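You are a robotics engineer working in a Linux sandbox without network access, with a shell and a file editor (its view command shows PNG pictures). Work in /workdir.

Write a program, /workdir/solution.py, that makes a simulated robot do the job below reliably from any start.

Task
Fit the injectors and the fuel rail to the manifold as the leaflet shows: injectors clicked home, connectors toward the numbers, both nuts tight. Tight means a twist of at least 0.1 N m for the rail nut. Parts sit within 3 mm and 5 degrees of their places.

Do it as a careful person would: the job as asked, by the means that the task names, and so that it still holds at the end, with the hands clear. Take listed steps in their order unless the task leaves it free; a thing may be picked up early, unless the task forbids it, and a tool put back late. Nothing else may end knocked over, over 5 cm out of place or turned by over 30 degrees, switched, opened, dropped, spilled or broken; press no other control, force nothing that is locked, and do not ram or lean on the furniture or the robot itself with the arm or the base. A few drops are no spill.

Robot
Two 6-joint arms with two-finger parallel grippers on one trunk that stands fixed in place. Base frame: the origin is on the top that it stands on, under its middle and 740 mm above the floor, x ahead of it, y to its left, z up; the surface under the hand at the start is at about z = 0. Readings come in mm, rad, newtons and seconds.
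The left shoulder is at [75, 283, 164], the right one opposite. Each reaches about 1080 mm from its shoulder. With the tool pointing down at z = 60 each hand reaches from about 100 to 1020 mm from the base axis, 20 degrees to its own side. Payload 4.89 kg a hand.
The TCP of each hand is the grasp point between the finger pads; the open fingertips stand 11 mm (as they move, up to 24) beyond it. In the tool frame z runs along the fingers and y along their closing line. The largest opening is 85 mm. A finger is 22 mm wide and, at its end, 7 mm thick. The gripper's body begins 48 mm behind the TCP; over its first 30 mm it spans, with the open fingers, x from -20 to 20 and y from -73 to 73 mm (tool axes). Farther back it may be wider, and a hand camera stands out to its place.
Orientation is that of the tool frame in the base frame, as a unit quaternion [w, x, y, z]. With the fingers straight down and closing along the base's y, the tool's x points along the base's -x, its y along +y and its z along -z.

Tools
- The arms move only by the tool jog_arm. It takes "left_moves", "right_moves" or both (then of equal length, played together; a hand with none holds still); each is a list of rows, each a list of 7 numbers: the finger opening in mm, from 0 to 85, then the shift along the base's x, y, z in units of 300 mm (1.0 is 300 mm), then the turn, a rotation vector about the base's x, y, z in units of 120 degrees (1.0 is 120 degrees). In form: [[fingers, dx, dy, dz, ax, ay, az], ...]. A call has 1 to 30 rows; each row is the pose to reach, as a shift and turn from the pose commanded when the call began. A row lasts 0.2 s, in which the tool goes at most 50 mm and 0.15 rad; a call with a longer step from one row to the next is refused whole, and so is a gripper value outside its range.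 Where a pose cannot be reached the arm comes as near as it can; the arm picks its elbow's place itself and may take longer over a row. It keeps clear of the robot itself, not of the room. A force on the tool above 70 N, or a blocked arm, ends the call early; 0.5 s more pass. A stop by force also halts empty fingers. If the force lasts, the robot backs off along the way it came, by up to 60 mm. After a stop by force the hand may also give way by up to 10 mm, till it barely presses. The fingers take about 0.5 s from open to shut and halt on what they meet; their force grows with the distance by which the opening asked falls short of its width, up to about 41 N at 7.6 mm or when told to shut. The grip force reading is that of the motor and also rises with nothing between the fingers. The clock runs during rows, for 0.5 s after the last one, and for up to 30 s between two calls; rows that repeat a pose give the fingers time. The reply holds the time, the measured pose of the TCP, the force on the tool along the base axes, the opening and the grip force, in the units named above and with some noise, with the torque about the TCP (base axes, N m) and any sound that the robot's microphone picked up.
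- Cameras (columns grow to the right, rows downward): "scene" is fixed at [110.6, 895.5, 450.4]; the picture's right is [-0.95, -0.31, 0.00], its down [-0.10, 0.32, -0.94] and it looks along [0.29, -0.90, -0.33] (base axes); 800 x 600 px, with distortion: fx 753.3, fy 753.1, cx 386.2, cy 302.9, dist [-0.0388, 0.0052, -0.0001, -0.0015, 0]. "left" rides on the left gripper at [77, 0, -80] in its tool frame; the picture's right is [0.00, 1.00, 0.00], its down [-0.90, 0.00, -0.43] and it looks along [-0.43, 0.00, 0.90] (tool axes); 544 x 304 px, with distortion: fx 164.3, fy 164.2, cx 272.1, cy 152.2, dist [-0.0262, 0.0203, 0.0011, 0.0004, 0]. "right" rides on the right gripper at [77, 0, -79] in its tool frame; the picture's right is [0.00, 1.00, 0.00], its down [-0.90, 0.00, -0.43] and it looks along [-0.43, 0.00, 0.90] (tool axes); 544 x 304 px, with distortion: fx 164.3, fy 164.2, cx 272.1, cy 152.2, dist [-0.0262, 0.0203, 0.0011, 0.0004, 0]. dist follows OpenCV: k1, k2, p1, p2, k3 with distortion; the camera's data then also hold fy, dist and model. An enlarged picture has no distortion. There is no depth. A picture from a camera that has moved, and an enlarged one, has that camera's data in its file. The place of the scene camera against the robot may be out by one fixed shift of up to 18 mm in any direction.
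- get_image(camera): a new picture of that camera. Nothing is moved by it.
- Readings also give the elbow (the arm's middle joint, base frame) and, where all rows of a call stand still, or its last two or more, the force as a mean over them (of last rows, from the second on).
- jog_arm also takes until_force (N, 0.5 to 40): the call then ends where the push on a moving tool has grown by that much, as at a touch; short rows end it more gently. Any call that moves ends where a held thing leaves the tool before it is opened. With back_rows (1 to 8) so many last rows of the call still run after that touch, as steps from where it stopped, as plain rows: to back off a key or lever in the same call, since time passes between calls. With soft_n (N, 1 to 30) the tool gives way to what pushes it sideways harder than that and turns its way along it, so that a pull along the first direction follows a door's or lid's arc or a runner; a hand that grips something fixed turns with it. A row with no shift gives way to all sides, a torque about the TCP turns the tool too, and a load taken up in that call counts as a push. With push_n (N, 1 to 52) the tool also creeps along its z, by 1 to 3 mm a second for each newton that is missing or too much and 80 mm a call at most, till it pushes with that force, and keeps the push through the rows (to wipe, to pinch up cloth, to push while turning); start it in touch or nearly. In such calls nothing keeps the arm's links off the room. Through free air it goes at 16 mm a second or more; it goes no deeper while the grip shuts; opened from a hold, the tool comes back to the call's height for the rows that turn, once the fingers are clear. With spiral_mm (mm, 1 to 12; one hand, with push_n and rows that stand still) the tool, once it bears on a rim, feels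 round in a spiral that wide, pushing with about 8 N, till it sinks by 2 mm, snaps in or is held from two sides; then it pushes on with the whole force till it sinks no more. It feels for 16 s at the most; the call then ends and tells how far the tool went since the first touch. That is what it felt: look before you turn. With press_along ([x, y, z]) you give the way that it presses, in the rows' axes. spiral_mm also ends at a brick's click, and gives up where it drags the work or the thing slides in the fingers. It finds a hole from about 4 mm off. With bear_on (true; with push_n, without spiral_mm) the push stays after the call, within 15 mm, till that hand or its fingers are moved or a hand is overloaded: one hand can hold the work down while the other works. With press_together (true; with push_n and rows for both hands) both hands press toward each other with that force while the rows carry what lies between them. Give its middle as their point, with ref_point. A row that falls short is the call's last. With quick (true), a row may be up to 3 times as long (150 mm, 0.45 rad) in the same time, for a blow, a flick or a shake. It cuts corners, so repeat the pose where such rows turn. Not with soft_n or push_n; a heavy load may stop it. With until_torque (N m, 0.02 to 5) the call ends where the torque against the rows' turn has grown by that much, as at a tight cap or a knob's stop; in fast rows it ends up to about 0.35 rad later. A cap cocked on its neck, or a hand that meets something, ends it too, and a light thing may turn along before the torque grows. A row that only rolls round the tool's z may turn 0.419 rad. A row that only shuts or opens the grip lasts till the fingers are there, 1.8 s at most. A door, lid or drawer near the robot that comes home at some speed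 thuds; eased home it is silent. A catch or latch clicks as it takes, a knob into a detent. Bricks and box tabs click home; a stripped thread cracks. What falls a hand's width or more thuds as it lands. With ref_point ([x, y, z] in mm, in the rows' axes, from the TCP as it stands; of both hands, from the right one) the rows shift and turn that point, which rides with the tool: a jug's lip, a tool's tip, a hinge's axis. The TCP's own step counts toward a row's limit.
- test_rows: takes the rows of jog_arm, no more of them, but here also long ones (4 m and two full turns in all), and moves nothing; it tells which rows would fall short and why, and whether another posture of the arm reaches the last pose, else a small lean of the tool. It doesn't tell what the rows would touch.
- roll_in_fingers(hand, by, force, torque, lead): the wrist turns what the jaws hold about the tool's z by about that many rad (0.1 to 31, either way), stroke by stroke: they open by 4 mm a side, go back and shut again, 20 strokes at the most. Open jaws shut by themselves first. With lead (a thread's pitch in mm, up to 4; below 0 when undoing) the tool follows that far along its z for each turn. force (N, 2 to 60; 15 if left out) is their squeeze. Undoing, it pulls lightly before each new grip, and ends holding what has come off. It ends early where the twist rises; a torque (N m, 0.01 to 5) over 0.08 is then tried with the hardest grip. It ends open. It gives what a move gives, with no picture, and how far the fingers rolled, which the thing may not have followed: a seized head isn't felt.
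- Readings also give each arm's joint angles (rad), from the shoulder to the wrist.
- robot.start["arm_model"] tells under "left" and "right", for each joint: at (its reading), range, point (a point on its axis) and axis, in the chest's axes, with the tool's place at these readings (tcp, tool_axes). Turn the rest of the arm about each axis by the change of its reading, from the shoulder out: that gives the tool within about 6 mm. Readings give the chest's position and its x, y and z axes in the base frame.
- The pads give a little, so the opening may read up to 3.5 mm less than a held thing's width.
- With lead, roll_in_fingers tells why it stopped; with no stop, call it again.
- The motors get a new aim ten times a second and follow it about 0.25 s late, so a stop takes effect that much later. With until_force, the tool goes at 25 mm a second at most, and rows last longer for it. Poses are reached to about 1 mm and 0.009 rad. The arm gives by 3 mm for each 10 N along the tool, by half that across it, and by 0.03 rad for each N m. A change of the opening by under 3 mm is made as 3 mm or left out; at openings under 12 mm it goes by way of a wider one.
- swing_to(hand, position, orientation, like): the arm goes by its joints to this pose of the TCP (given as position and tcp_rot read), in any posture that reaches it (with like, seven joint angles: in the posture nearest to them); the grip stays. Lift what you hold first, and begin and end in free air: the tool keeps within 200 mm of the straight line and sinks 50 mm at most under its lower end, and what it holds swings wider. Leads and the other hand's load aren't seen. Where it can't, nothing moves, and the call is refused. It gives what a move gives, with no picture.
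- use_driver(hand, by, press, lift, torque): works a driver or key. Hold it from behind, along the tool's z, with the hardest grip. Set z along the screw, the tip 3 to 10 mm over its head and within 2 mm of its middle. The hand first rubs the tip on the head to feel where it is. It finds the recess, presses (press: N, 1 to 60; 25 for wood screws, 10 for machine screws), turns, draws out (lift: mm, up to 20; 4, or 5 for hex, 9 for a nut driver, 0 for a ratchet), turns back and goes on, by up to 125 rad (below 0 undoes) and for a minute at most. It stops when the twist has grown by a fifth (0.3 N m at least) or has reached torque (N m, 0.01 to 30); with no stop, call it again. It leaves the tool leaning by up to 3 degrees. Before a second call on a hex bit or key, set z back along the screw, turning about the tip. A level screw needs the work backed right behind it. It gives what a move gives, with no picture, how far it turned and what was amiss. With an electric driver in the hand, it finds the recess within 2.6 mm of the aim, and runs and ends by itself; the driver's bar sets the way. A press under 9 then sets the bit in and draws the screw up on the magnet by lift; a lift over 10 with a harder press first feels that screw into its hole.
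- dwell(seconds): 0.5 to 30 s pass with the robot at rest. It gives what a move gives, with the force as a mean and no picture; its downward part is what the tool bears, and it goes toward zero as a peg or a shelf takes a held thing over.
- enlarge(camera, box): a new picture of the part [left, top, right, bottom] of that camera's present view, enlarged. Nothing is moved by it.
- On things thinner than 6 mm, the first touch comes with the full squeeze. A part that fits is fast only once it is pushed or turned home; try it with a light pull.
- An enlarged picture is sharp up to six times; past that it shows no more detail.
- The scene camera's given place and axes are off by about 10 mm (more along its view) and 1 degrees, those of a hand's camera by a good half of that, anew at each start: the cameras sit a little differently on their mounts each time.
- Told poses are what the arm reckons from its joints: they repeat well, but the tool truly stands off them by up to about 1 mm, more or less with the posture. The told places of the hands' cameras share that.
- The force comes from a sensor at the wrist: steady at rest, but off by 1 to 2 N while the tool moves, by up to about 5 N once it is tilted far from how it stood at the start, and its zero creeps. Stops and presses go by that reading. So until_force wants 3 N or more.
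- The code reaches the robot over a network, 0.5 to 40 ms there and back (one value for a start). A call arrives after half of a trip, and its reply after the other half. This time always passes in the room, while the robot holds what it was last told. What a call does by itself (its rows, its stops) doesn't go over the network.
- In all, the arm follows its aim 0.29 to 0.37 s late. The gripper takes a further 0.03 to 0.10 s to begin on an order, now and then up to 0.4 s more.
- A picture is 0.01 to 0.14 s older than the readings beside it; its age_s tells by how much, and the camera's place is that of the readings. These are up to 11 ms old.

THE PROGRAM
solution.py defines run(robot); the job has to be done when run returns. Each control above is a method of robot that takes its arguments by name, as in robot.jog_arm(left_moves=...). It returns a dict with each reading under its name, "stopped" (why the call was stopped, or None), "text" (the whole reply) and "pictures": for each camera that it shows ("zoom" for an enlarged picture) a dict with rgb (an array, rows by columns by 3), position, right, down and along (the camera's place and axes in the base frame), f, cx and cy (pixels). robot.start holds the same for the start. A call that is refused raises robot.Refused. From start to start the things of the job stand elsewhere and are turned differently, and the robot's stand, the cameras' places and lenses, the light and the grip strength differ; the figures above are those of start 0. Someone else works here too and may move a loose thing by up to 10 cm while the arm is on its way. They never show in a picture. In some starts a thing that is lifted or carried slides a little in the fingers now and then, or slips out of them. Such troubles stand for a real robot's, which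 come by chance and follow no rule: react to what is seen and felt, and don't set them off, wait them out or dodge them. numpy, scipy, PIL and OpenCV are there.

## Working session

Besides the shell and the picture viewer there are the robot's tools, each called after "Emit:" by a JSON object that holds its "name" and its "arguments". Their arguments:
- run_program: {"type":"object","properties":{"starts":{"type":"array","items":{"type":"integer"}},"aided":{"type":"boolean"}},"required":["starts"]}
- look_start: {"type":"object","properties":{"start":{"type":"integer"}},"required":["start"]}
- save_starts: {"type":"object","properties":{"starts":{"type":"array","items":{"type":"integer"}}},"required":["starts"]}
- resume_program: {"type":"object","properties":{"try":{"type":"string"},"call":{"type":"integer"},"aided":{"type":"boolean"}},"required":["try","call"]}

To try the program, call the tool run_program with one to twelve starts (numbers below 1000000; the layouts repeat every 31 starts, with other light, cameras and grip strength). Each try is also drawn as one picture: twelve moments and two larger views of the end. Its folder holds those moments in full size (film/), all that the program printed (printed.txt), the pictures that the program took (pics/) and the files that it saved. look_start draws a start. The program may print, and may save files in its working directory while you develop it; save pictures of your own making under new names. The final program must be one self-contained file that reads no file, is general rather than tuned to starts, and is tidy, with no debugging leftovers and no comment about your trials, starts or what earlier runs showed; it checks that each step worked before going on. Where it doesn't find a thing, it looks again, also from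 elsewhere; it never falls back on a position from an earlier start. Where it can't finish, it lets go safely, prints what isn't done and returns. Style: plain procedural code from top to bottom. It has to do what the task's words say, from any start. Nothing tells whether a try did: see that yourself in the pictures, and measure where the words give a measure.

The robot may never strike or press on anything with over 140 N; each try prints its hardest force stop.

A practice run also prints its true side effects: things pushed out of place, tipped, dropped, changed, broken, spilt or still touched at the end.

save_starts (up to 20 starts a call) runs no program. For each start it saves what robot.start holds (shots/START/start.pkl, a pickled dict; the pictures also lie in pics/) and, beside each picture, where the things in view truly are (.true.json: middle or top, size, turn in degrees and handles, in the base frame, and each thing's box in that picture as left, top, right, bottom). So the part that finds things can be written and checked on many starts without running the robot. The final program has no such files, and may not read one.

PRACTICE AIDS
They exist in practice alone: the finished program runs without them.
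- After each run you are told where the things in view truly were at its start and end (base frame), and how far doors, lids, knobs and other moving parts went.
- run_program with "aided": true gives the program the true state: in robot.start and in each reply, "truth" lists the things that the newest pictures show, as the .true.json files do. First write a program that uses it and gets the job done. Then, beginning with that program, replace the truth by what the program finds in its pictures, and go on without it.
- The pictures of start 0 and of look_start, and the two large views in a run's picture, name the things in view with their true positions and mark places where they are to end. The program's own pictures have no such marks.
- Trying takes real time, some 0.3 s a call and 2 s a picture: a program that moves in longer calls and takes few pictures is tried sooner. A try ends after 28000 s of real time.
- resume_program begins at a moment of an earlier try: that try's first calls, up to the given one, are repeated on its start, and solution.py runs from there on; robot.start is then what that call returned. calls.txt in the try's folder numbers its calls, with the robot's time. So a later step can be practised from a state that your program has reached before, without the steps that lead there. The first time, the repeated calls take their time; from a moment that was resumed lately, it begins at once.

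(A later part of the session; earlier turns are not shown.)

```bash
cd /workdir && ls -la . src dev runs shots && cat src/10_shapes.py
```

```text
.:
total 80
drwxr-xr-x  8 agent agent  4096 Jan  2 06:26 .
drwxr-xr-x 22 root  root   4096 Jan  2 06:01 ..
drwxr-xr-x  3 agent agent  4096 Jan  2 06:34 dev
drwxr-xr-x  2 agent agent  4096 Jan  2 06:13 pics
drwxr-xr-x  7 agent agent  4096 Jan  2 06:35 runs
drwxr-xr-x 22 agent agent  4096 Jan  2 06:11 shots
-rw-r--r--  1 agent agent 45212 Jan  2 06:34 solution.py
drwxr-xr-x  2 agent agent  4096 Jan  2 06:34 src
drwxr-xr-x  3 agent agent  4096 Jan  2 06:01 start0

dev:
total 88
drwxr-xr-x 3 agent agent 4096 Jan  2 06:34 .
drwxr-xr-x 8 agent agent 4096 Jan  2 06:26 ..
-rw-r--r-- 1 agent agent  176 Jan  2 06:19 XL0.npy
-rw-r--r-- 1 agent agent  256 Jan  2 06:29 XR0.npy
drwxr-xr-x 2 agent agent 4096 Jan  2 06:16 __pycache__
-rwxr-xr-x 1 agent agent  184 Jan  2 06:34 build.sh
-rw-r--r-- 1 agent agent 1396 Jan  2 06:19 cal0.py
-rw-r--r-- 1 agent agent 3245 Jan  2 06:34 debug.py
-rw-r--r-- 1 agent agent 2055 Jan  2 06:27 dims.py
-rw-r--r-- 1 agent agent 2236 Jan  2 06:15 lib.py
-rw-r--r-- 1 agent agent 1334 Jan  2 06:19 meas.py
-rw-r--r-- 1 agent agent  613 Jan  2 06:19 meas2.py
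-rw-r--r-- 1 agent agent 1643 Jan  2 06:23 meas3.py
-rw-r--r-- 1 agent agent  622 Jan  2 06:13 mont.py
-rw-r--r-- 1 agent agent 1317 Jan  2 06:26 off.py
-rw-r--r-- 1 agent agent  965 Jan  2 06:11 sheet.py
-rw-r--r-- 1 agent agent  822 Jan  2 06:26 t1.py
-rw-r--r-- 1 agent agent 1616 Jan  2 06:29 t2.py
-rw-r--r-- 1 agent agent  654 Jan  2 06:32 t3.py
-rw-r--r-- 1 agent agent 2298 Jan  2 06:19 vis.py
-rw-r--r-- 1 agent agent  625 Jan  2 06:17 vm.py
-rw-r--r-- 1 agent agent  551 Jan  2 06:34 x1.py

runs:
total 28
drwxr-xr-x 7 agent agent 4096 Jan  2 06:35 .
drwxr-xr-x 8 agent agent 4096 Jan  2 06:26 ..
drwxr-xr-x 3 agent agent 4096 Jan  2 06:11 002_start1
drwxr-xr-x 4 agent agent 4096 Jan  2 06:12 003_start0
drwxr-xr-x 4 agent agent 4096 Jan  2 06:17 004_start0
drwxr-xr-x 4 agent agent 4096 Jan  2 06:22 005_start0
drwxr-xr-x 4 agent agent 4096 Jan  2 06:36 006_start0

shots:
total 88
drwxr-xr-x 22 agent agent 4096 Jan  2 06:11 .
drwxr-xr-x  8 agent agent 4096 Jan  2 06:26 ..
drwxr-xr-x  3 agent agent 4096 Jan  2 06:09 0
drwxr-xr-x  3 agent agent 4096 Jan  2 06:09 1
drwxr-xr-x  3 agent agent 4096 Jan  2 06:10 10
drwxr-xr-x  3 agent agent 4096 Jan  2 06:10 11
drwxr-xr-x  3 agent agent 4096 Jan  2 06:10 12
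drwxr-xr-x  3 agent agent 4096 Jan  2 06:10 13
drwxr-xr-x  3 agent agent 4096 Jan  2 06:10 14
drwxr-xr-x  3 agent agent 4096 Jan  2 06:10 15
drwxr-xr-x  3 agent agent 4096 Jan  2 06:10 16
drwxr-xr-x  3 agent agent 4096 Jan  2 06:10 17
drwxr-xr-x  3 agent agent 4096 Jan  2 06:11 18
drwxr-xr-x  3 agent agent 4096 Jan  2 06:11 19
drwxr-xr-x  3 agent agent 4096 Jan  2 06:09 2
drwxr-xr-x  3 agent agent 4096 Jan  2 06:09 3
drwxr-xr-x  3 agent agent 4096 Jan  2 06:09 4
drwxr-xr-x  3 agent agent 4096 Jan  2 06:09 5
drwxr-xr-x  3 agent agent 4096 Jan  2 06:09 6
drwxr-xr-x  3 agent agent 4096 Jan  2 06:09 7
drwxr-xr-x  3 agent agent 4096 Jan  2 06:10 8
drwxr-xr-x  3 agent agent 4096 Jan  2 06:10 9

src:
total 60
drwxr-xr-x 2 agent agent  4096 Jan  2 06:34 .
drwxr-xr-x 8 agent agent  4096 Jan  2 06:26 ..
-rw-r--r-- 1 agent agent  8288 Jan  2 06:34 10_shapes.py
-rw-r--r-- 1 agent agent 10330 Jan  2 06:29 20_vision.py
-rw-r--r-- 1 agent agent 12343 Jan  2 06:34 30_arms.py
-rw-r--r-- 1 agent agent 10455 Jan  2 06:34 40_look.py
"""Fit four injectors, the fuel rail and its two nuts to the manifold.

Lengths are in mm, angles in rad. A pose is a 4 x 4 matrix in the base frame.
"""
import functools
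import itertools

import cv2
import numpy as np
from scipy import fft
from scipy.ndimage import map_coordinates
from scipy.optimize import least_squares
from scipy.spatial import ConvexHull
from scipy.spatial.transform import Rotation

# ---------------------------------------------------------------- poses


def pose(at=(0, 0, 0), turn=(0, 0, 0)):
    """A pose from a position and a rotation vector or matrix."""
    result = np.eye(4)
    turn = np.asarray(turn, float)
    result[:3, :3] = turn if turn.ndim == 2 else cv2.Rodrigues(turn)[0]
    result[:3, 3] = at
    return result


def inverse(frame):
    return pose(-frame[:3, :3].T @ frame[:3, 3], frame[:3, :3].T)


def place(frame, points):
    return np.asarray(points, float) @ frame[:3, :3].T + frame[:3, 3]


def shifted(frame, by):
    return pose(by) @ frame


def unit(vector):
    return vector / (np.linalg.norm(vector, axis=-1, keepdims=True) + 1e-12)


def turn_between(start, end):
    return Rotation.from_matrix(end[:3, :3] @ start[:3, :3].T).as_rotvec()


def gap(a, b):
    """Distance and angle between two poses."""
    return np.linalg.norm(a[:3, 3] - b[:3, 3]), np.linalg.norm(turn_between(a, b))


def heading(frame):
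    return np.arctan2(frame[1, 0], frame[0, 0])


def level(x, y, yaw, z=0.0):
    return pose((x, y, z), (0, 0, yaw))


# ---------------------------------------------------------------- shapes: lists of convex pieces


def piece(points, cue="any"):
    """A convex piece; its cue tells by what its outline is known in a picture."""
    points = np.asarray(points, float)
    hull = ConvexHull(points)
    edges = []
    for a, others in enumerate(hull.neighbors):
        for corner, b in enumerate(others):
            normal_a, normal_b = hull.equations[a, :3], hull.equations[b, :3]
            if a < b and normal_a @ normal_b < 0.9999:
                edges.append([*points[np.delete(hull.simplices[a], corner)], normal_a, normal_b])
    return {"points": points, "planes": np.unique(hull.equations.round(5), axis=0),
            "edges": np.array(edges), "cue": cue, "solid": True}


def box(xs, ys, zs, cue="any", frame=np.eye(4)):
    return piece(place(frame, list(itertools.product(xs, ys, zs))), cue)


def lathe(profile, cue="any", frame=np.eye(4), sides=20):
    """A round piece about z from pairs of height and radius."""
    angles = np.arange(sides) * 2 * np.pi / sides
    return piece(place(frame, [(r * np.cos(a), r * np.sin(a), z) for z, r in profile for a in angles]), cue)


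def hole(x, y, z, radius, cue="any"):
    """The rim of a hole in a level face."""
    rim = lathe([(z - 1, radius), (z, radius)], cue, pose((x, y, 0)))
    edges = rim["edges"][(rim["edges"][:, :2, 2] > z - 0.1).all(1)]
    edges[:, 2:] = [(0, 0, 1), (0, 0, -1)]
    return dict(rim, edges=edges, solid=False)


ALONG_X = pose(turn=(0, np.pi / 2, 0))
ALONG_Y = pose(turn=(-np.pi / 2, 0, 0))

# Manifold: the origin is on the table under the middle of the bores, the numbers face along -x.
BORES = (114.0, 38.0, -38.0, -114.0)
BORE_TOP = 52.0
STUDS = ((35.5, 76.0), (35.5, -76.0))
POST_TOP, STUD_TOP = 125.2, 146.2
MANIFOLD = [box((-30.2, 97.5), (-164.2, 164.2), (0, 8.2)), box((61.8, 72.3), (-146.8, 146.8), (8, 68.2))]
for y in BORES:
    MANIFOLD += [box((-15.8, 14), (y - 15.4, y + 15.4), (8, BORE_TOP - 0.4)), hole(0, y, BORE_TOP - 0.4, 8.6),
                 lathe([(14, 19), (82, 19)], frame=shifted(ALONG_X, (0, y, 32)))]
for x, y in STUDS:
    MANIFOLD += [lathe([(8, 9.1), (POST_TOP, 9.1)], frame=pose((x, y, 0))),
                 lathe([(POST_TOP, 3.8), (STUD_TOP, 3.8)], frame=pose((x, y, 0)))]
for x, y in itertools.product((-20.4, 84.4), (-155, 155)):
    MANIFOLD.append(lathe([(8, 5.6), (11.6, 5.6)], frame=pose((x, y, 0)), sides=12))

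# Injector: z runs from the nozzle to the inlet, the connector points along x.
INJECTOR = [lathe([(-38, 4.6), (-36.4, 6), (-20, 6)], None),
            lathe([(-20, 9.5), (-4, 9.5)], None),
            lathe([(-4, 10), (16, 10), (20.3, 6.8)], "orange"),
            lathe([(20.3, 5.6), (36, 5.6), (38, 4.4)], None),
            lathe([(-32.3, 6.6), (-29.7, 6.6)], "green"),
            lathe([(29.7, 6.5), (32.3, 6.5)], "green"),
            box((-18, 0), (-7, 7), (-5.2, 5.2), "orange", pose((22.2, 0, 9.9), (0, -0.35, 0)))]

# Rail: the origin is under the middle of its cups, the tabs point along x.
RAIL_TOP = 33.2
RAIL = [piece([(side * x, y, z) for side in (-1, 1) for y in (-140, 140)
               for x, z in ((7.8, 15), (9, 16.2), (9, 31.8), (7.8, 33))]),
        lathe([(-167.5, 4.4), (-140, 4.4)], "brass", shifted(ALONG_Y, (0, 0, 24)), 10),
        lathe([(140, 6.4), (146.6, 6.4)], "brass", shifted(ALONG_Y, (0, 0, 24)), 10)]
for y in BORES:
    RAIL.append(lathe([(0, 11.5), (15, 11.5)], None, pose((0, y, 0)), 12))
for x, y in STUDS:
    RAIL += [box((8, 48.8), (y - 12, y + 12), (30.5, RAIL_TOP)), hole(x, y, RAIL_TOP, 4.6)]

# Nut: the origin is under its flange, two corners lie on x.
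NUT_TOP = 14.0
NUT = [lathe([(0, 9), (0.8, 9), (2.5, 6.5)], "brass"), lathe([(1, 7.5), (NUT_TOP, 7.5)], sides=6),
       hole(0, 0, NUT_TOP, 4.2)]

RACK = [box((-60, 60), (-60, 60), (0, 24))] + [hole(x, y, 24, 7.5) for x in (-36, 36) for y in (-36, 36)]

# Leaflet: the origin is under the middle of its front edge; the board leans back along x.
LEAFLET = [piece([(x, y, z) for y in (-210, 210) for x, z in ((0, 3), (3, 0), (143, 262), (140, 265))]),
           piece([(x, y, z) for y in (-210, 210) for x, z in ((4, 0), (193, 0), (143, 260))], None)]

MAST = [lathe([(0, 54), (100, 54)], sides=12), box((-115, 78), (-29, 29), (95, 127)),
        lathe([(0, 24), (900, 24)], frame=pose((10, 0, 100), (0, -0.27, 0)), sides=8)]


def fingertip(opening):
    """How far the fingertips stand beyond the TCP."""
    return np.sqrt(57.15 ** 2 - (opening / 2 - 6) ** 2) - 32.9


@functools.lru_cache(None)
def gripper_shape(opening):
    half, tip = opening / 2, fingertip(opening)
    elbow = np.interp(opening, (0, 30, 85), (62, 68, 72))
    shape = [box((-20, 20), (-42, 42), (-98, -48)), lathe([(-190, 39), (-98, 39)], sides=10),
             box((37, 99), (-15, 15), (-125, -81))]
    for side in (-1, 1):
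        shape += [box((-11, 11), (side * half, side * (half + 7)), (tip - 38, tip)),
                  box((-8, 8), (side * (half + 7), side * (half + 14)), (tip - 40, tip - 6)),
                  piece([(x, side * y, z) for width, y, z in
                         ((14, half + 1, tip - 39), (14, half + 14, tip - 37), (14, half + 33, tip - 44),
                          (20, elbow, -70), (20, elbow, -90), (20, 8, -80), (20, half + 1, tip - 50))
                         for x in (-width, width)])]
    return shape


def cloud(shape, spacing=9.0):
    """Points along the edges of a shape."""
    points = [np.linspace(start, end, int(np.linalg.norm(end - start) / spacing) + 2)
              for part in shape if part["solid"] for start, end, _, _ in part["edges"]]
    points = np.concatenate(points)
    corners = np.concatenate([part["points"] for part in shape if part["solid"] and len(part["points"]) < 30] + [points[:1]])
    return np.vstack([corners, points[np.unique((points / spacing * 1.5).round(), axis=0, return_index=True)[1]]])


@functools.lru_cache(None)
def gripper_cloud(opening):
    return cloud(gripper_shape(opening))


def distance_to(shape, frame, points, beyond=60.0):
    """How far points are from a shape at the least; exact enough only where that is less than beyond."""
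    parts = [part for part in shape if part["solid"]]
    corners = np.concatenate([part["points"] for part in parts])
    local = place(inverse(frame), points)
    result = np.maximum(corners.min(0) - local, local - corners.max(0)).max(-1)
    near = result < beyond
    if near.any():
        planes = np.concatenate([part["planes"] for part in parts]).astype(np.float32)
        firsts = np.cumsum([0] + [len(part["planes"]) for part in parts[:-1]])
        outside = planes[:, :3] @ local[near].T.astype(np.float32) + planes[:, 3:]
        result[near] = np.min([block.max(0) for block in np.split(outside, firsts[1:])], 0)
    return result
```

```bash
cd /workdir && cat src/20_vision.py
```

```text
# ---------------------------------------------------------------- pictures

# For each hand, the true camera in the frame of the camera that the robot tells.
mounts = {"left": np.eye(4), "right": np.eye(4)}


def make_view(picture, hand, cover):
    """A picture with its colour maps; cover lists the shapes and poses that may hide things in it."""
    rgb = cv2.GaussianBlur(picture["rgb"].astype(np.float32), (0, 0), 0.8)
    red, green, blue = np.moveaxis(rgb / (rgb.sum(2, keepdims=True) + 25), 2, 0)
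    maps = {"any": np.log(rgb + 25),
            "orange": np.clip(np.minimum(red - green, (red - blue) / 1.6) / 0.2, 0, 1)[..., None],
            "green": np.clip((green - np.maximum(red, blue) + 0.02) / 0.12, 0, 1)[..., None],
            "brass": np.clip((np.minimum(red, green) - blue + 0.04) / 0.16, 0, 1)[..., None]}
    u, _, vt = np.linalg.svd(np.array([picture["right"], picture["down"], picture["along"]], float).T)
    return {"maps": maps, "hand": hand, "cover": cover, "told": pose(picture["position"], u @ vt),
            "f": picture["f"], "centre": np.array([picture["cx"], picture["cy"]]),
            "size": np.array(rgb.shape[1::-1])}


def camera_of(view):
    return view["told"] @ mounts[view["hand"]]


def project(view, points, camera=None):
    local = place(inverse(camera_of(view) if camera is None else camera), points)
    return view["centre"] + view["f"] * local[..., :2] / np.maximum(local[..., 2:], 1e-3)


def on_level(view, pixel, height):
    """The point at this height that a pixel shows."""
    camera = camera_of(view)
    ray = camera[:3, :3] @ np.append((np.asarray(pixel) - view["centre"]) / view["f"], 1)
    return camera[:3, 3] + ray * (height - camera[2, 3]) / min(ray[2], -1e-3)


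def in_picture(view, pixels, border=2):
    return ((pixels > border) & (pixels < view["size"] - 1 - border)).all(-1)


def behind(part, eye, points, margin):
    """Which points a piece, grown by the margin, hides from the eye."""
    planes = part["planes"]
    at_eye = planes[:, :3] @ eye + planes[:, 3] - margin
    at_end = points @ planes[:, :3].T + planes[:, 3] - margin
    cross = at_eye / np.where(at_eye == at_end, 1e-9, at_eye - at_end)
    enters = np.where((at_eye > 0) & (at_end <= 0), cross, 0).max(1)
    leaves = np.where((at_eye <= 0) & (at_end > 0), cross, 1).min(1)
    return (enters < leaves) & ~((at_eye > 0) & (at_end > 0)).any(1) & (at_eye > 0).any()


def hidden(cover, eye, points, margin=1.5):
    result = np.zeros(len(points), bool)
    for shape, frame in cover:
        local_eye, local = place(inverse(frame), eye), place(inverse(frame), points)
        for part in shape:
            if part["solid"]:
                result |= behind(part, local_eye, local, margin)
    return result


def outline(shape, frame, view, spacing=4.0):
    """The visible edge points of a shape, in its own frame, with their directions, outsides and cues."""
    eye = place(inverse(frame), camera_of(view)[:3, 3])
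    found = []
    for part in shape:
        if part["cue"] is None:
            continue
        start, end, normal_a, normal_b = np.moveaxis(part["edges"], 1, 0)
        facing_a, facing_b = (((eye - start) * n).sum(1) > 0 for n in (normal_a, normal_b))
        drawn = facing_a != facing_b
        if part["cue"] == "any":
            drawn |= facing_a & facing_b & ((normal_a * normal_b).sum(1) < 0.3)
        elif part["cue"] != "brass":
            drawn |= facing_a & facing_b & (np.maximum(abs(normal_a[:, 2]), abs(normal_b[:, 2])) > 0.99)
        start, span = start[drawn], (end - start)[drawn]
        sight = start + span / 2 - eye
        length = view["f"] * np.linalg.norm(np.cross(span, sight), axis=1) / (sight * sight).sum(1) + 1e-6
        ends = np.cumsum(length)
        if not len(ends):
            continue
        walked = np.arange(spacing / 2, ends[-1], spacing)
        edge = np.searchsorted(ends, walked)
        points = start[edge] + span[edge] * (1 - (ends[edge] - walked) / length[edge])[:, None]
        seen = in_picture(view, project(view, place(frame, points)), 4)
        for other in shape:
            if other is not part and other["solid"]:
                seen &= ~behind(other, eye, points, -0.15)
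                if other["cue"] == part["cue"] == "orange":
                    seen &= ~behind(other, eye, eye + (points - eye) * 2, 0.3)
        found.append((points[seen], unit(span[edge][seen]), np.tile(part["points"].mean(0), (seen.sum(), 1)),
                      np.full(seen.sum(), part["cue"], "U6")))
    points, ways, middles, cues = (np.concatenate(column) for column in zip(*found))
    seen = ~hidden(view["cover"], camera_of(view)[:3, 3], place(frame, points))
    points, ways, middles, cues = points[seen], ways[seen], middles[seen], cues[seen]
    pixels = project(view, place(frame, points))
    along = unit(project(view, place(frame, points + ways * 0.1)) - pixels)
    normals = along[:, ::-1] * (1, -1)
    normals *= np.where(((pixels - project(view, place(frame, middles))) * normals).sum(1) < 0, -1, 1)[:, None]
    return points, pixels, normals, cues


def seek_edges(view, pixels, normals, cues, reach):
    """Looks across each expected edge; gives the offsets of the edges found and their weights."""
    steps = np.arange(-reach - 1, reach + 1.01, 0.5)
    offsets, weights = np.zeros(len(pixels)), np.zeros(len(pixels))
    for cue in set(cues):
        own = cues == cue
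        spots = pixels[own, None, None] + normals[own, None, None] * steps[:, None, None]
        spots = (spots + (normals[own, ::-1] * (1, -1))[:, None, None] * np.array([[-1.2], [0], [1.2]]))[..., ::-1]
        profile = np.stack([map_coordinates(layer, np.moveaxis(spots, -1, 0), order=1, mode="nearest").mean(2)
                            for layer in np.moveaxis(view["maps"][cue], 2, 0)], -1)
        fall = profile[:, :-2] - profile[:, 2:]
        strength = np.linalg.norm(fall, axis=2) if cue == "any" else fall[..., 0]
        before, middle, after = strength[:, :-2], strength[:, 1:-1], strength[:, 2:]
        peaks = np.where((middle >= before) & (middle > after), np.maximum(middle, 0), 0)
        best = (np.sqrt(peaks) * np.exp(-(steps[2:-2] / (1.3 * reach)) ** 2)).argmax(1)
        pick = np.arange(len(best)), best
        bend = np.minimum(before[pick] - 2 * middle[pick] + after[pick], -1e-6)
        offsets[own] = steps[2:-2][best] + np.clip(0.25 * (before[pick] - after[pick]) / bend, -0.5, 0.5)
        weights[own] = np.clip((peaks[pick] - 0.025) / 0.08, 0, 1)
    return offsets, weights


ON_TABLE = np.array([30, 30, 1e-3, 1e-6, 1e-6, 0.5])
FREE = np.array([30, 30, 30, 0.5, 0.5, 0.5])
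MOUNT_SPREAD = np.array([6, 6, 6, 0.015, 0.015, 0.015])


def fit(shape, frame, views, spread=FREE, reaches=(8, 5, 3, 2, 2), with_mount=False):
    """Moves a shape until its outline lies on the edges in the views.

    spread tells how far the pose may be off along and about the shape's own axes. With with_mount the
    camera's mount is adjusted too. Gives the pose and the share of the outline that lies on an edge.
    """
    hand = views[0]["hand"]
    spread = np.concatenate([spread, MOUNT_SPREAD]) if with_mount else np.asarray(spread, float)
    first_mount, change, share = mounts[hand], np.zeros(len(spread)), 0.0

    def poses(values):
        mount = first_mount @ pose(values[6:9], values[9:]) if with_mount else None
        return frame @ pose(values[:3], values[3:6]), mount

    def misses(values, matches):
        moved, mount = poses(values)
        return np.concatenate([
            ((project(view, place(moved, points), view["told"] @ mount if with_mount else None) - pixels)
             * normals).sum(1) - offsets for view, points, pixels, normals, offsets, _ in matches])

    for reach in reaches:
        matches = []
        for view in views:
            points, pixels, normals, cues = outline(shape, poses(change)[0], view)
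            matches.append((view, points, pixels, normals, *seek_edges(view, pixels, normals, cues, reach)))
        found = np.concatenate([match[-1] for match in matches])
        if len(found) < 12:
            return frame, 0.0
        miss = misses(change, matches)
        slopes = np.stack([(misses(change + nudge, matches) - miss) / 1e-4 for nudge in np.eye(len(change)) * 1e-4], 1)
        step = np.zeros(len(change))
        for width in reach * np.array([0.8, 0.5, 0.35, 0.35, 0.35]):
            weight = found / (1 + ((miss + slopes @ step) / width) ** 2) ** 2 / 4
            step = -np.linalg.solve(slopes.T * weight @ slopes + np.diag(spread ** -2),
                                    slopes.T * weight @ miss + change / spread ** 2)
        change += step
        share = float(np.mean(found * (abs(miss + slopes @ step) < 1.3)))
        if with_mount:
            mounts[hand] = poses(change)[1]
    return poses(change)[0], share


def edge_field(layers, blur):
    """Edge directions as doubled angles, nearly free of contrast."""
    dx, dy = (cv2.Sobel(layers, cv2.CV_32F, *order).reshape(layers.shape) / 8 for order in ((1, 0), (0, 1)))
    field = np.stack([(dx * dx - dy * dy).sum(2), 2 * (dx * dy).sum(2)], -1)
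    return cv2.GaussianBlur(field / ((dx * dx + dy * dy).sum(2, keepdims=True) + 0.04 ** 2), (0, 0), blur)


def slide(shape, frame, view, reach, turns=(0.0,)):
    """Tries shifts of a shape across the picture, at these turns about the vertical; gives the best pose."""
    camera = camera_of(view)
    scale = view["f"] / place(inverse(camera), frame[:3, 3])[2]
    span = int(reach * scale)
    field = np.pad(edge_field(view["maps"]["any"], 1.5), ((span, span), (span, span), (0, 0)))
    best = (-np.inf, frame)
    for turn in turns:
        turned = pose(frame[:3, 3], pose(turn=(0, 0, turn))[:3, :3] @ frame[:3, :3])
        _, pixels, normals, _ = outline(shape, turned, view, 6)
        score = np.zeros((2 * span + 1, 2 * span + 1), np.float32)
        for (column, row), (nx, ny) in zip(pixels.round().astype(int), normals):
            score += field[row:row + 2 * span + 1, column:column + 2 * span + 1] @ np.float32([nx * nx - ny * ny, 2 * nx * ny])
        row, column = np.unravel_index(score.argmax(), score.shape)
        if score.max() > best[0]:
            best = (score.max(), shifted(turned, camera[:3, :2] @ [column - span, row - span] / scale))
    return best[1]
```

```bash
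cd /workdir && cat src/30_arms.py
```

```text
# ---------------------------------------------------------------- the arms and what is around them

HANDS = ("left", "right")
OTHER = {"left": "right", "right": "left"}
# The left arm is the mirror image of the right one.
MIRROR = {"left": np.array([1.0, -1.0, 1.0]), "right": np.ones(3)}
SHOULDER = np.array([60.0, -420.0, 164.0])
UPPER_ARM, FOREARM, SIDESTEP, WRIST, HAND = 425.0, 392.0, 134.0, 100.0, 242.0
LOWEST = np.array([-2.9, -1.6, 0.2, -1.1, 0.25, -2.99])
HIGHEST = np.array([2.9, 1.9, 2.82, 4.7, 2.89, 2.99])
DOWNWARD = np.diag([-1.0, 1.0, -1.0])
DOWN = np.array([0.0, 0.0, -1.0])
UP = -DOWN

reading = {}    # the robot's newest readings
aims = {}       # the pose that each hand was last told
openings = {}   # the opening that each hand was last told
world = {}      # name: (shape, pose) of everything that stands or lies on the table
held = {}       # hand: (shape, pose in the tool frame)


class Trouble(Exception):
    """A step did not work."""


def tool_pose(hand):
    w, x, y, z = reading[hand + "_tcp_rot"]
    return pose(reading[hand + "_position"], Rotation.from_quat([x, y, z, w]).as_matrix())


def joints_of(hand):
    return np.delete(reading[hand + "_joint angles"], 2)


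def width_of(hand):
    return int(np.clip(round(reading[hand + "_opening"]), 0, 85))


def forward(hand, joints):
    """For rows of joint angles: the tool poses, and the links as centres and radii of balls."""
    q = np.atleast_2d(joints).T
    ahead = np.stack([np.cos(q[0]), np.sin(q[0]), 0 * q[0]], 1)
    side = np.cross(UP, ahead)
    pitch = q[1] + q[2] - q[3]
    turn = Rotation.from_euler("ZYX", np.stack([q[0], pitch, np.pi / 2 - q[4]], 1))
    axes = (turn * Rotation.from_rotvec(np.outer(q[5], DOWN))).as_matrix() @ DOWNWARD
    link, tool_z = turn.apply([1, 0, 0]), axes[:, :, 2]
    hub = SHOULDER + 0 * ahead
    root = hub + 138 * side
    elbow = root + UPPER_ARM * (np.sin(q[1])[:, None] * ahead + np.outer(np.cos(q[1]), UP))
    wrist1 = elbow - 131 * side + FOREARM * (np.sin(q[1] + q[2])[:, None] * ahead + np.outer(np.cos(q[1] + q[2]), UP))
    wrist2 = wrist1 + 127 * side
    wrist3 = wrist2 + WRIST * link
    limbs = [(hub - 160 * UP, hub - 160 * UP, 77, 1), (hub - 110 * UP, hub + 15 * UP, 62, 5), (hub, root + 20 * side, 62, 5),
             (root, elbow, 53, 13), (elbow + 20 * side, elbow - 125 * side, 61, 5), (elbow - 131 * side, wrist1, 43, 13),
             (wrist1 - 22 * side, wrist2, 44, 6), (wrist2 - 22 * link, wrist3, 44, 5),
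             (wrist3 - 22 * tool_z, wrist3 + 50 * tool_z, 43, 3)]
    centres = np.concatenate([np.linspace(start, end, count, axis=1) for start, end, _, count in limbs], 1)
    tools = np.tile(np.eye(4), (len(ahead), 1, 1))
    tools[:, :3, :3] = axes * np.outer(MIRROR[hand], MIRROR[hand])
    tools[:, :3, 3] = (wrist3 + HAND * tool_z) * MIRROR[hand]
    return tools, centres * MIRROR[hand], np.repeat([limb[2] for limb in limbs], [limb[3] for limb in limbs])


# The balls of forward() by the part of the arm.
COLUMN, UPPER, LOWER, MOVING, WRISTS = slice(0, 6), slice(0, 24), slice(29, 44), slice(11, None), slice(42, None)


def solve(hand, tools):
    """Joint angles for tool poses, in the arm's present kind of posture; a row of nan where there are none."""
    tools = np.reshape(tools, (-1, 4, 4))
    axes = tools[:, :3, :3] * np.outer(MIRROR[hand], MIRROR[hand])
    wrist = tools[:, :3, 3] * MIRROR[hand] - HAND * axes[:, :, 2] - SHOULDER
    with np.errstate(invalid="ignore"):
        reach = np.sqrt(wrist[:, 0] ** 2 + wrist[:, 1] ** 2 - SIDESTEP ** 2)
        swing = np.arctan2(wrist[:, 1], wrist[:, 0]) - np.arctan2(SIDESTEP, reach)
        rest = Rotation.from_rotvec(np.outer(np.nan_to_num(swing), DOWN)).as_matrix() @ axes @ DOWNWARD
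        pitch = np.arctan2(rest[:, 0, 2], rest[:, 2, 2])
        ahead, up = reach - WRIST * np.cos(pitch), wrist[:, 2] + WRIST * np.sin(pitch)
        elbow = np.arccos((ahead ** 2 + up ** 2 - UPPER_ARM ** 2 - FOREARM ** 2) / (2 * UPPER_ARM * FOREARM))
        lean = np.arctan2(ahead, up) - np.arctan2(FOREARM * np.sin(elbow), UPPER_ARM + FOREARM * np.cos(elbow))
        joints = np.stack([swing, lean, elbow, lean + elbow - pitch, np.arccos(-rest[:, 1, 2].clip(-1, 1)),
                           -np.arctan2(rest[:, 1, 0], rest[:, 1, 1])], 1)
        joints = (joints - LOWEST) % (2 * np.pi) + LOWEST
        joints[~(joints <= HIGHEST).all(1)] = np.nan
    return joints


def ball_gaps(points, radii, centres, sizes):
    """For each row of points, its least distance from a row of balls."""
    squares = (points ** 2).sum(-1)[:, :, None] + (centres ** 2).sum(-1)[:, None] - 2 * points @ np.swapaxes(centres, 1, 2)
    return (np.sqrt(np.maximum(squares, 0)) - np.reshape(radii, (-1, 1)) - sizes).min((1, 2))


def clearance(hand, joints, opening, skip=(), other=None, loads=None):
    """For rows of joint angles, the least room between the arm with its load and everything else.

    other gives the joints and the opening of the other arm, loads what the hands hold; both as now if left out.
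    """
    loads = held if loads is None else loads
    tools, centres, radii = forward(hand, joints)
    local = gripper_cloud(opening)
    margins = np.clip(-local[:, 2] / 20, 0, 5)
    if hand in loads:
        carried = place(loads[hand][1], cloud(loads[hand][0]))
        local, margins = np.vstack([local, carried]), np.append(margins, np.zeros(len(carried)))
    tips = local @ np.swapaxes(tools[:, :3, :3], 1, 2) + tools[:, None, :3, 3]
    points = np.concatenate([centres[:, MOVING], tips], 1)
    sizes = np.append(radii[MOVING] + 4, margins)
    other_joints, other_opening = other or (joints_of(OTHER[hand]), width_of(OTHER[hand]))
    other_tools, other_centres, _ = forward(OTHER[hand], other_joints)
    things = [thing for name, thing in world.items() if name not in skip]
    things.append((gripper_shape(other_opening), other_tools[0]))
    if OTHER[hand] in loads:
        things.append((loads[OTHER[hand]][0], other_tools[0] @ loads[OTHER[hand]][1]))
    room = [(points[..., 2] - sizes).min(1), (840 - abs(points[..., 1]) - sizes).min(1),
            (points[..., 0] + 450 - sizes).min(1)]
    room += [(distance_to(shape, frame, points, sizes + 20) - sizes).min(1) for shape, frame in things]
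    room += [ball_gaps(points, sizes, other_centres, radii) - 5,
             ball_gaps(tips, margins, centres[:, UPPER], radii[UPPER]) - 5,
             ball_gaps(tips, margins, centres[:, LOWER], radii[LOWER]),
             ball_gaps(centres[:, WRISTS], radii[WRISTS], centres[:, UPPER], radii[UPPER]) - 5]
    return np.minimum(np.min(room, 0), 20.0)


def between(hand, start, end, step=18.0):
    """Joint angles from start to end, so that no part of the arm goes much over a step at a time."""
    rough = np.linspace(start, end, 6)
    tools, centres, _ = forward(hand, rough)
    spots = np.concatenate([centres, tools[:, None, :3, 3]], 1)
    spin = abs(end[5] - start[5]) * (170 if hand in held and held[hand][0] is RAIL else 100)
    length = np.linalg.norm(np.diff(spots, axis=0), axis=2).max(1).sum() + spin
    return np.linspace(start, end, int(length / step) + 2)


def route(hand, goal, opening):
    """A clear way through joint space from where the arm is, as a list of corners; None if there is none."""
    start = joints_of(hand)
    ends = np.array([start, goal])
    end_spots = forward(hand, ends)[0][:, :3, 3]
    end_room = clearance(hand, ends, opening)

    def is_clear(a, b):
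        way = between(hand, a, b)
        for part in (way[2::5], np.delete(way, np.s_[2::5], 0)):
            if len(part):
                away = np.linalg.norm(forward(hand, part)[0][:, None, :3, 3] - end_spots, axis=2)
                need = np.minimum((end_room - 1.5 + 0.15 * away).min(1), 15)
                if (clearance(hand, part, opening) < need).any():
                    return False
        return True

    if is_clear(start, goal):
        return [start, goal]
    chance = np.random.default_rng(0)
    trees = [[[start]], [[goal]]]
    for attempt in range(160):
        own, far = trees[attempt % 2], trees[1 - attempt % 2]
        if attempt < 8:
            branch = own[-1]
            corner = solve(hand, shifted(forward(hand, branch[-1])[0][0], UP * 70))[0]
        else:
            branch = own[chance.integers(len(own))]
            corner = branch[-1] + (far[0][0] - branch[-1]) * chance.uniform(0, 0.7, 6) + chance.normal(0, 0.1 + attempt / 400, 6)
            corner = corner.clip(LOWEST, HIGHEST)
        if np.isnan(corner).any() or clearance(hand, corner, opening)[0] < 15 or not is_clear(branch[-1], corner):
            continue
        own.append(branch + [corner])
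        for meeting in sorted(far, key=lambda way: np.linalg.norm(way[-1] - corner))[:3]:
            if is_clear(corner, meeting[-1]):
                way = own[-1] + meeting[::-1]
                return way if attempt % 2 == 0 else way[::-1]
    return None


# ---------------------------------------------------------------- moving


def note(reply):
    reading.update({key: value for key, value in reply.items() if key != "pictures"})
    return reply


def jog(robot, hand, poses, opening=None, **options):
    """One call through these tool poses; the opening stays as it was told unless one is given."""
    if opening is not None:
        openings[hand] = opening
    rows = [[float(value) for value in (openings[hand], *(goal[:3, 3] - aims[hand][:3, 3]) / 300,
                                        *turn_between(aims[hand], goal) / np.radians(120))] for goal in poses]
    reply = note(robot.jog_arm(**{hand + "_moves": rows}, **options))
    reached = tool_pose(hand)
    far, turned = gap(reached, poses[-1])
    if reply["stopped"] or far > 2 or turned > 0.025 or "push_n" in options:
        aims[hand] = reached
    else:
        aims[hand] = blend(poses[-1], reached, 0.2)
    return reply


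def blend(start, end, share):
    return pose(start[:3, 3] + share * (end[:3, 3] - start[:3, 3]),
                pose(turn=share * turn_between(start, end))[:3, :3] @ start[:3, :3])


def line(start, end, step=20.0):
    far, turned = gap(start, end)
    count = int(max(far / step, turned / 0.1)) + 1
    return [blend(start, end, (k + 1) / count) for k in range(count)]


def follow(robot, hand, poses, opening=None, **options):
    """Goes through poses in as many calls as they need; raises Trouble where the hand doesn't get there."""
    while poses:
        count = 1
        while count < min(len(poses), 30) and gap(aims[hand], poses[count])[1] < 2.5:
            count += 1
        reply = jog(robot, hand, poses[:count], opening, **options)
        far, turned = gap(tool_pose(hand), poses[count - 1])
        if reply["stopped"] or far > 5 or turned > 0.05:
            raise Trouble(f"the {hand} hand stopped short: {reply['stopped']}")
        poses = poses[count:]


def straight(robot, hand, goal, opening=None, step=20.0, **options):
    follow(robot, hand, line(aims[hand], goal, step), opening, **options)


def travel(robot, hand, goal, opening=None):
    """Takes the hand to a pose by a clear way."""
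    joints = solve(hand, goal)[0]
    if opening is not None and hand not in held:
        width = max(opening, width_of(hand))
    else:
        width = width_of(hand)
    corners = None if np.isnan(joints).any() else route(hand, joints, int(width))
    if corners is None:
        raise Trouble(f"no clear way for the {hand} arm")
    way = np.concatenate([between(hand, a, b, 6.0) for a, b in zip(corners, corners[1:])])
    tools = forward(hand, way)[0]
    tools[0], tools[-1] = aims[hand], goal
    poses, last = [], 0
    for k in range(1, len(way)):
        far, turned = gap(tools[last], tools[k])
        if k - 1 > last and (far > 46 or turned > 0.14 or abs(way[k] - way[last]).max() > 0.2):
            last = k - 1
            poses.append(tools[last])
    follow(robot, hand, poses + [goal, goal], opening)


def set_fingers(robot, hand, opening):
    return jog(robot, hand, [aims[hand]] * 2, opening)


def parked(hand, swing=-0.7):
    """A compact posture above the table's side."""
    return np.array([swing, -0.35, 1.5, 1.15, np.pi / 2, 0.0])


def park(robot, hand, swing=-0.7):
    joints = parked(hand, swing)
    if abs(joints_of(hand) - joints).max() > 0.05:
        travel(robot, hand, forward(hand, joints)[0][0])
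```

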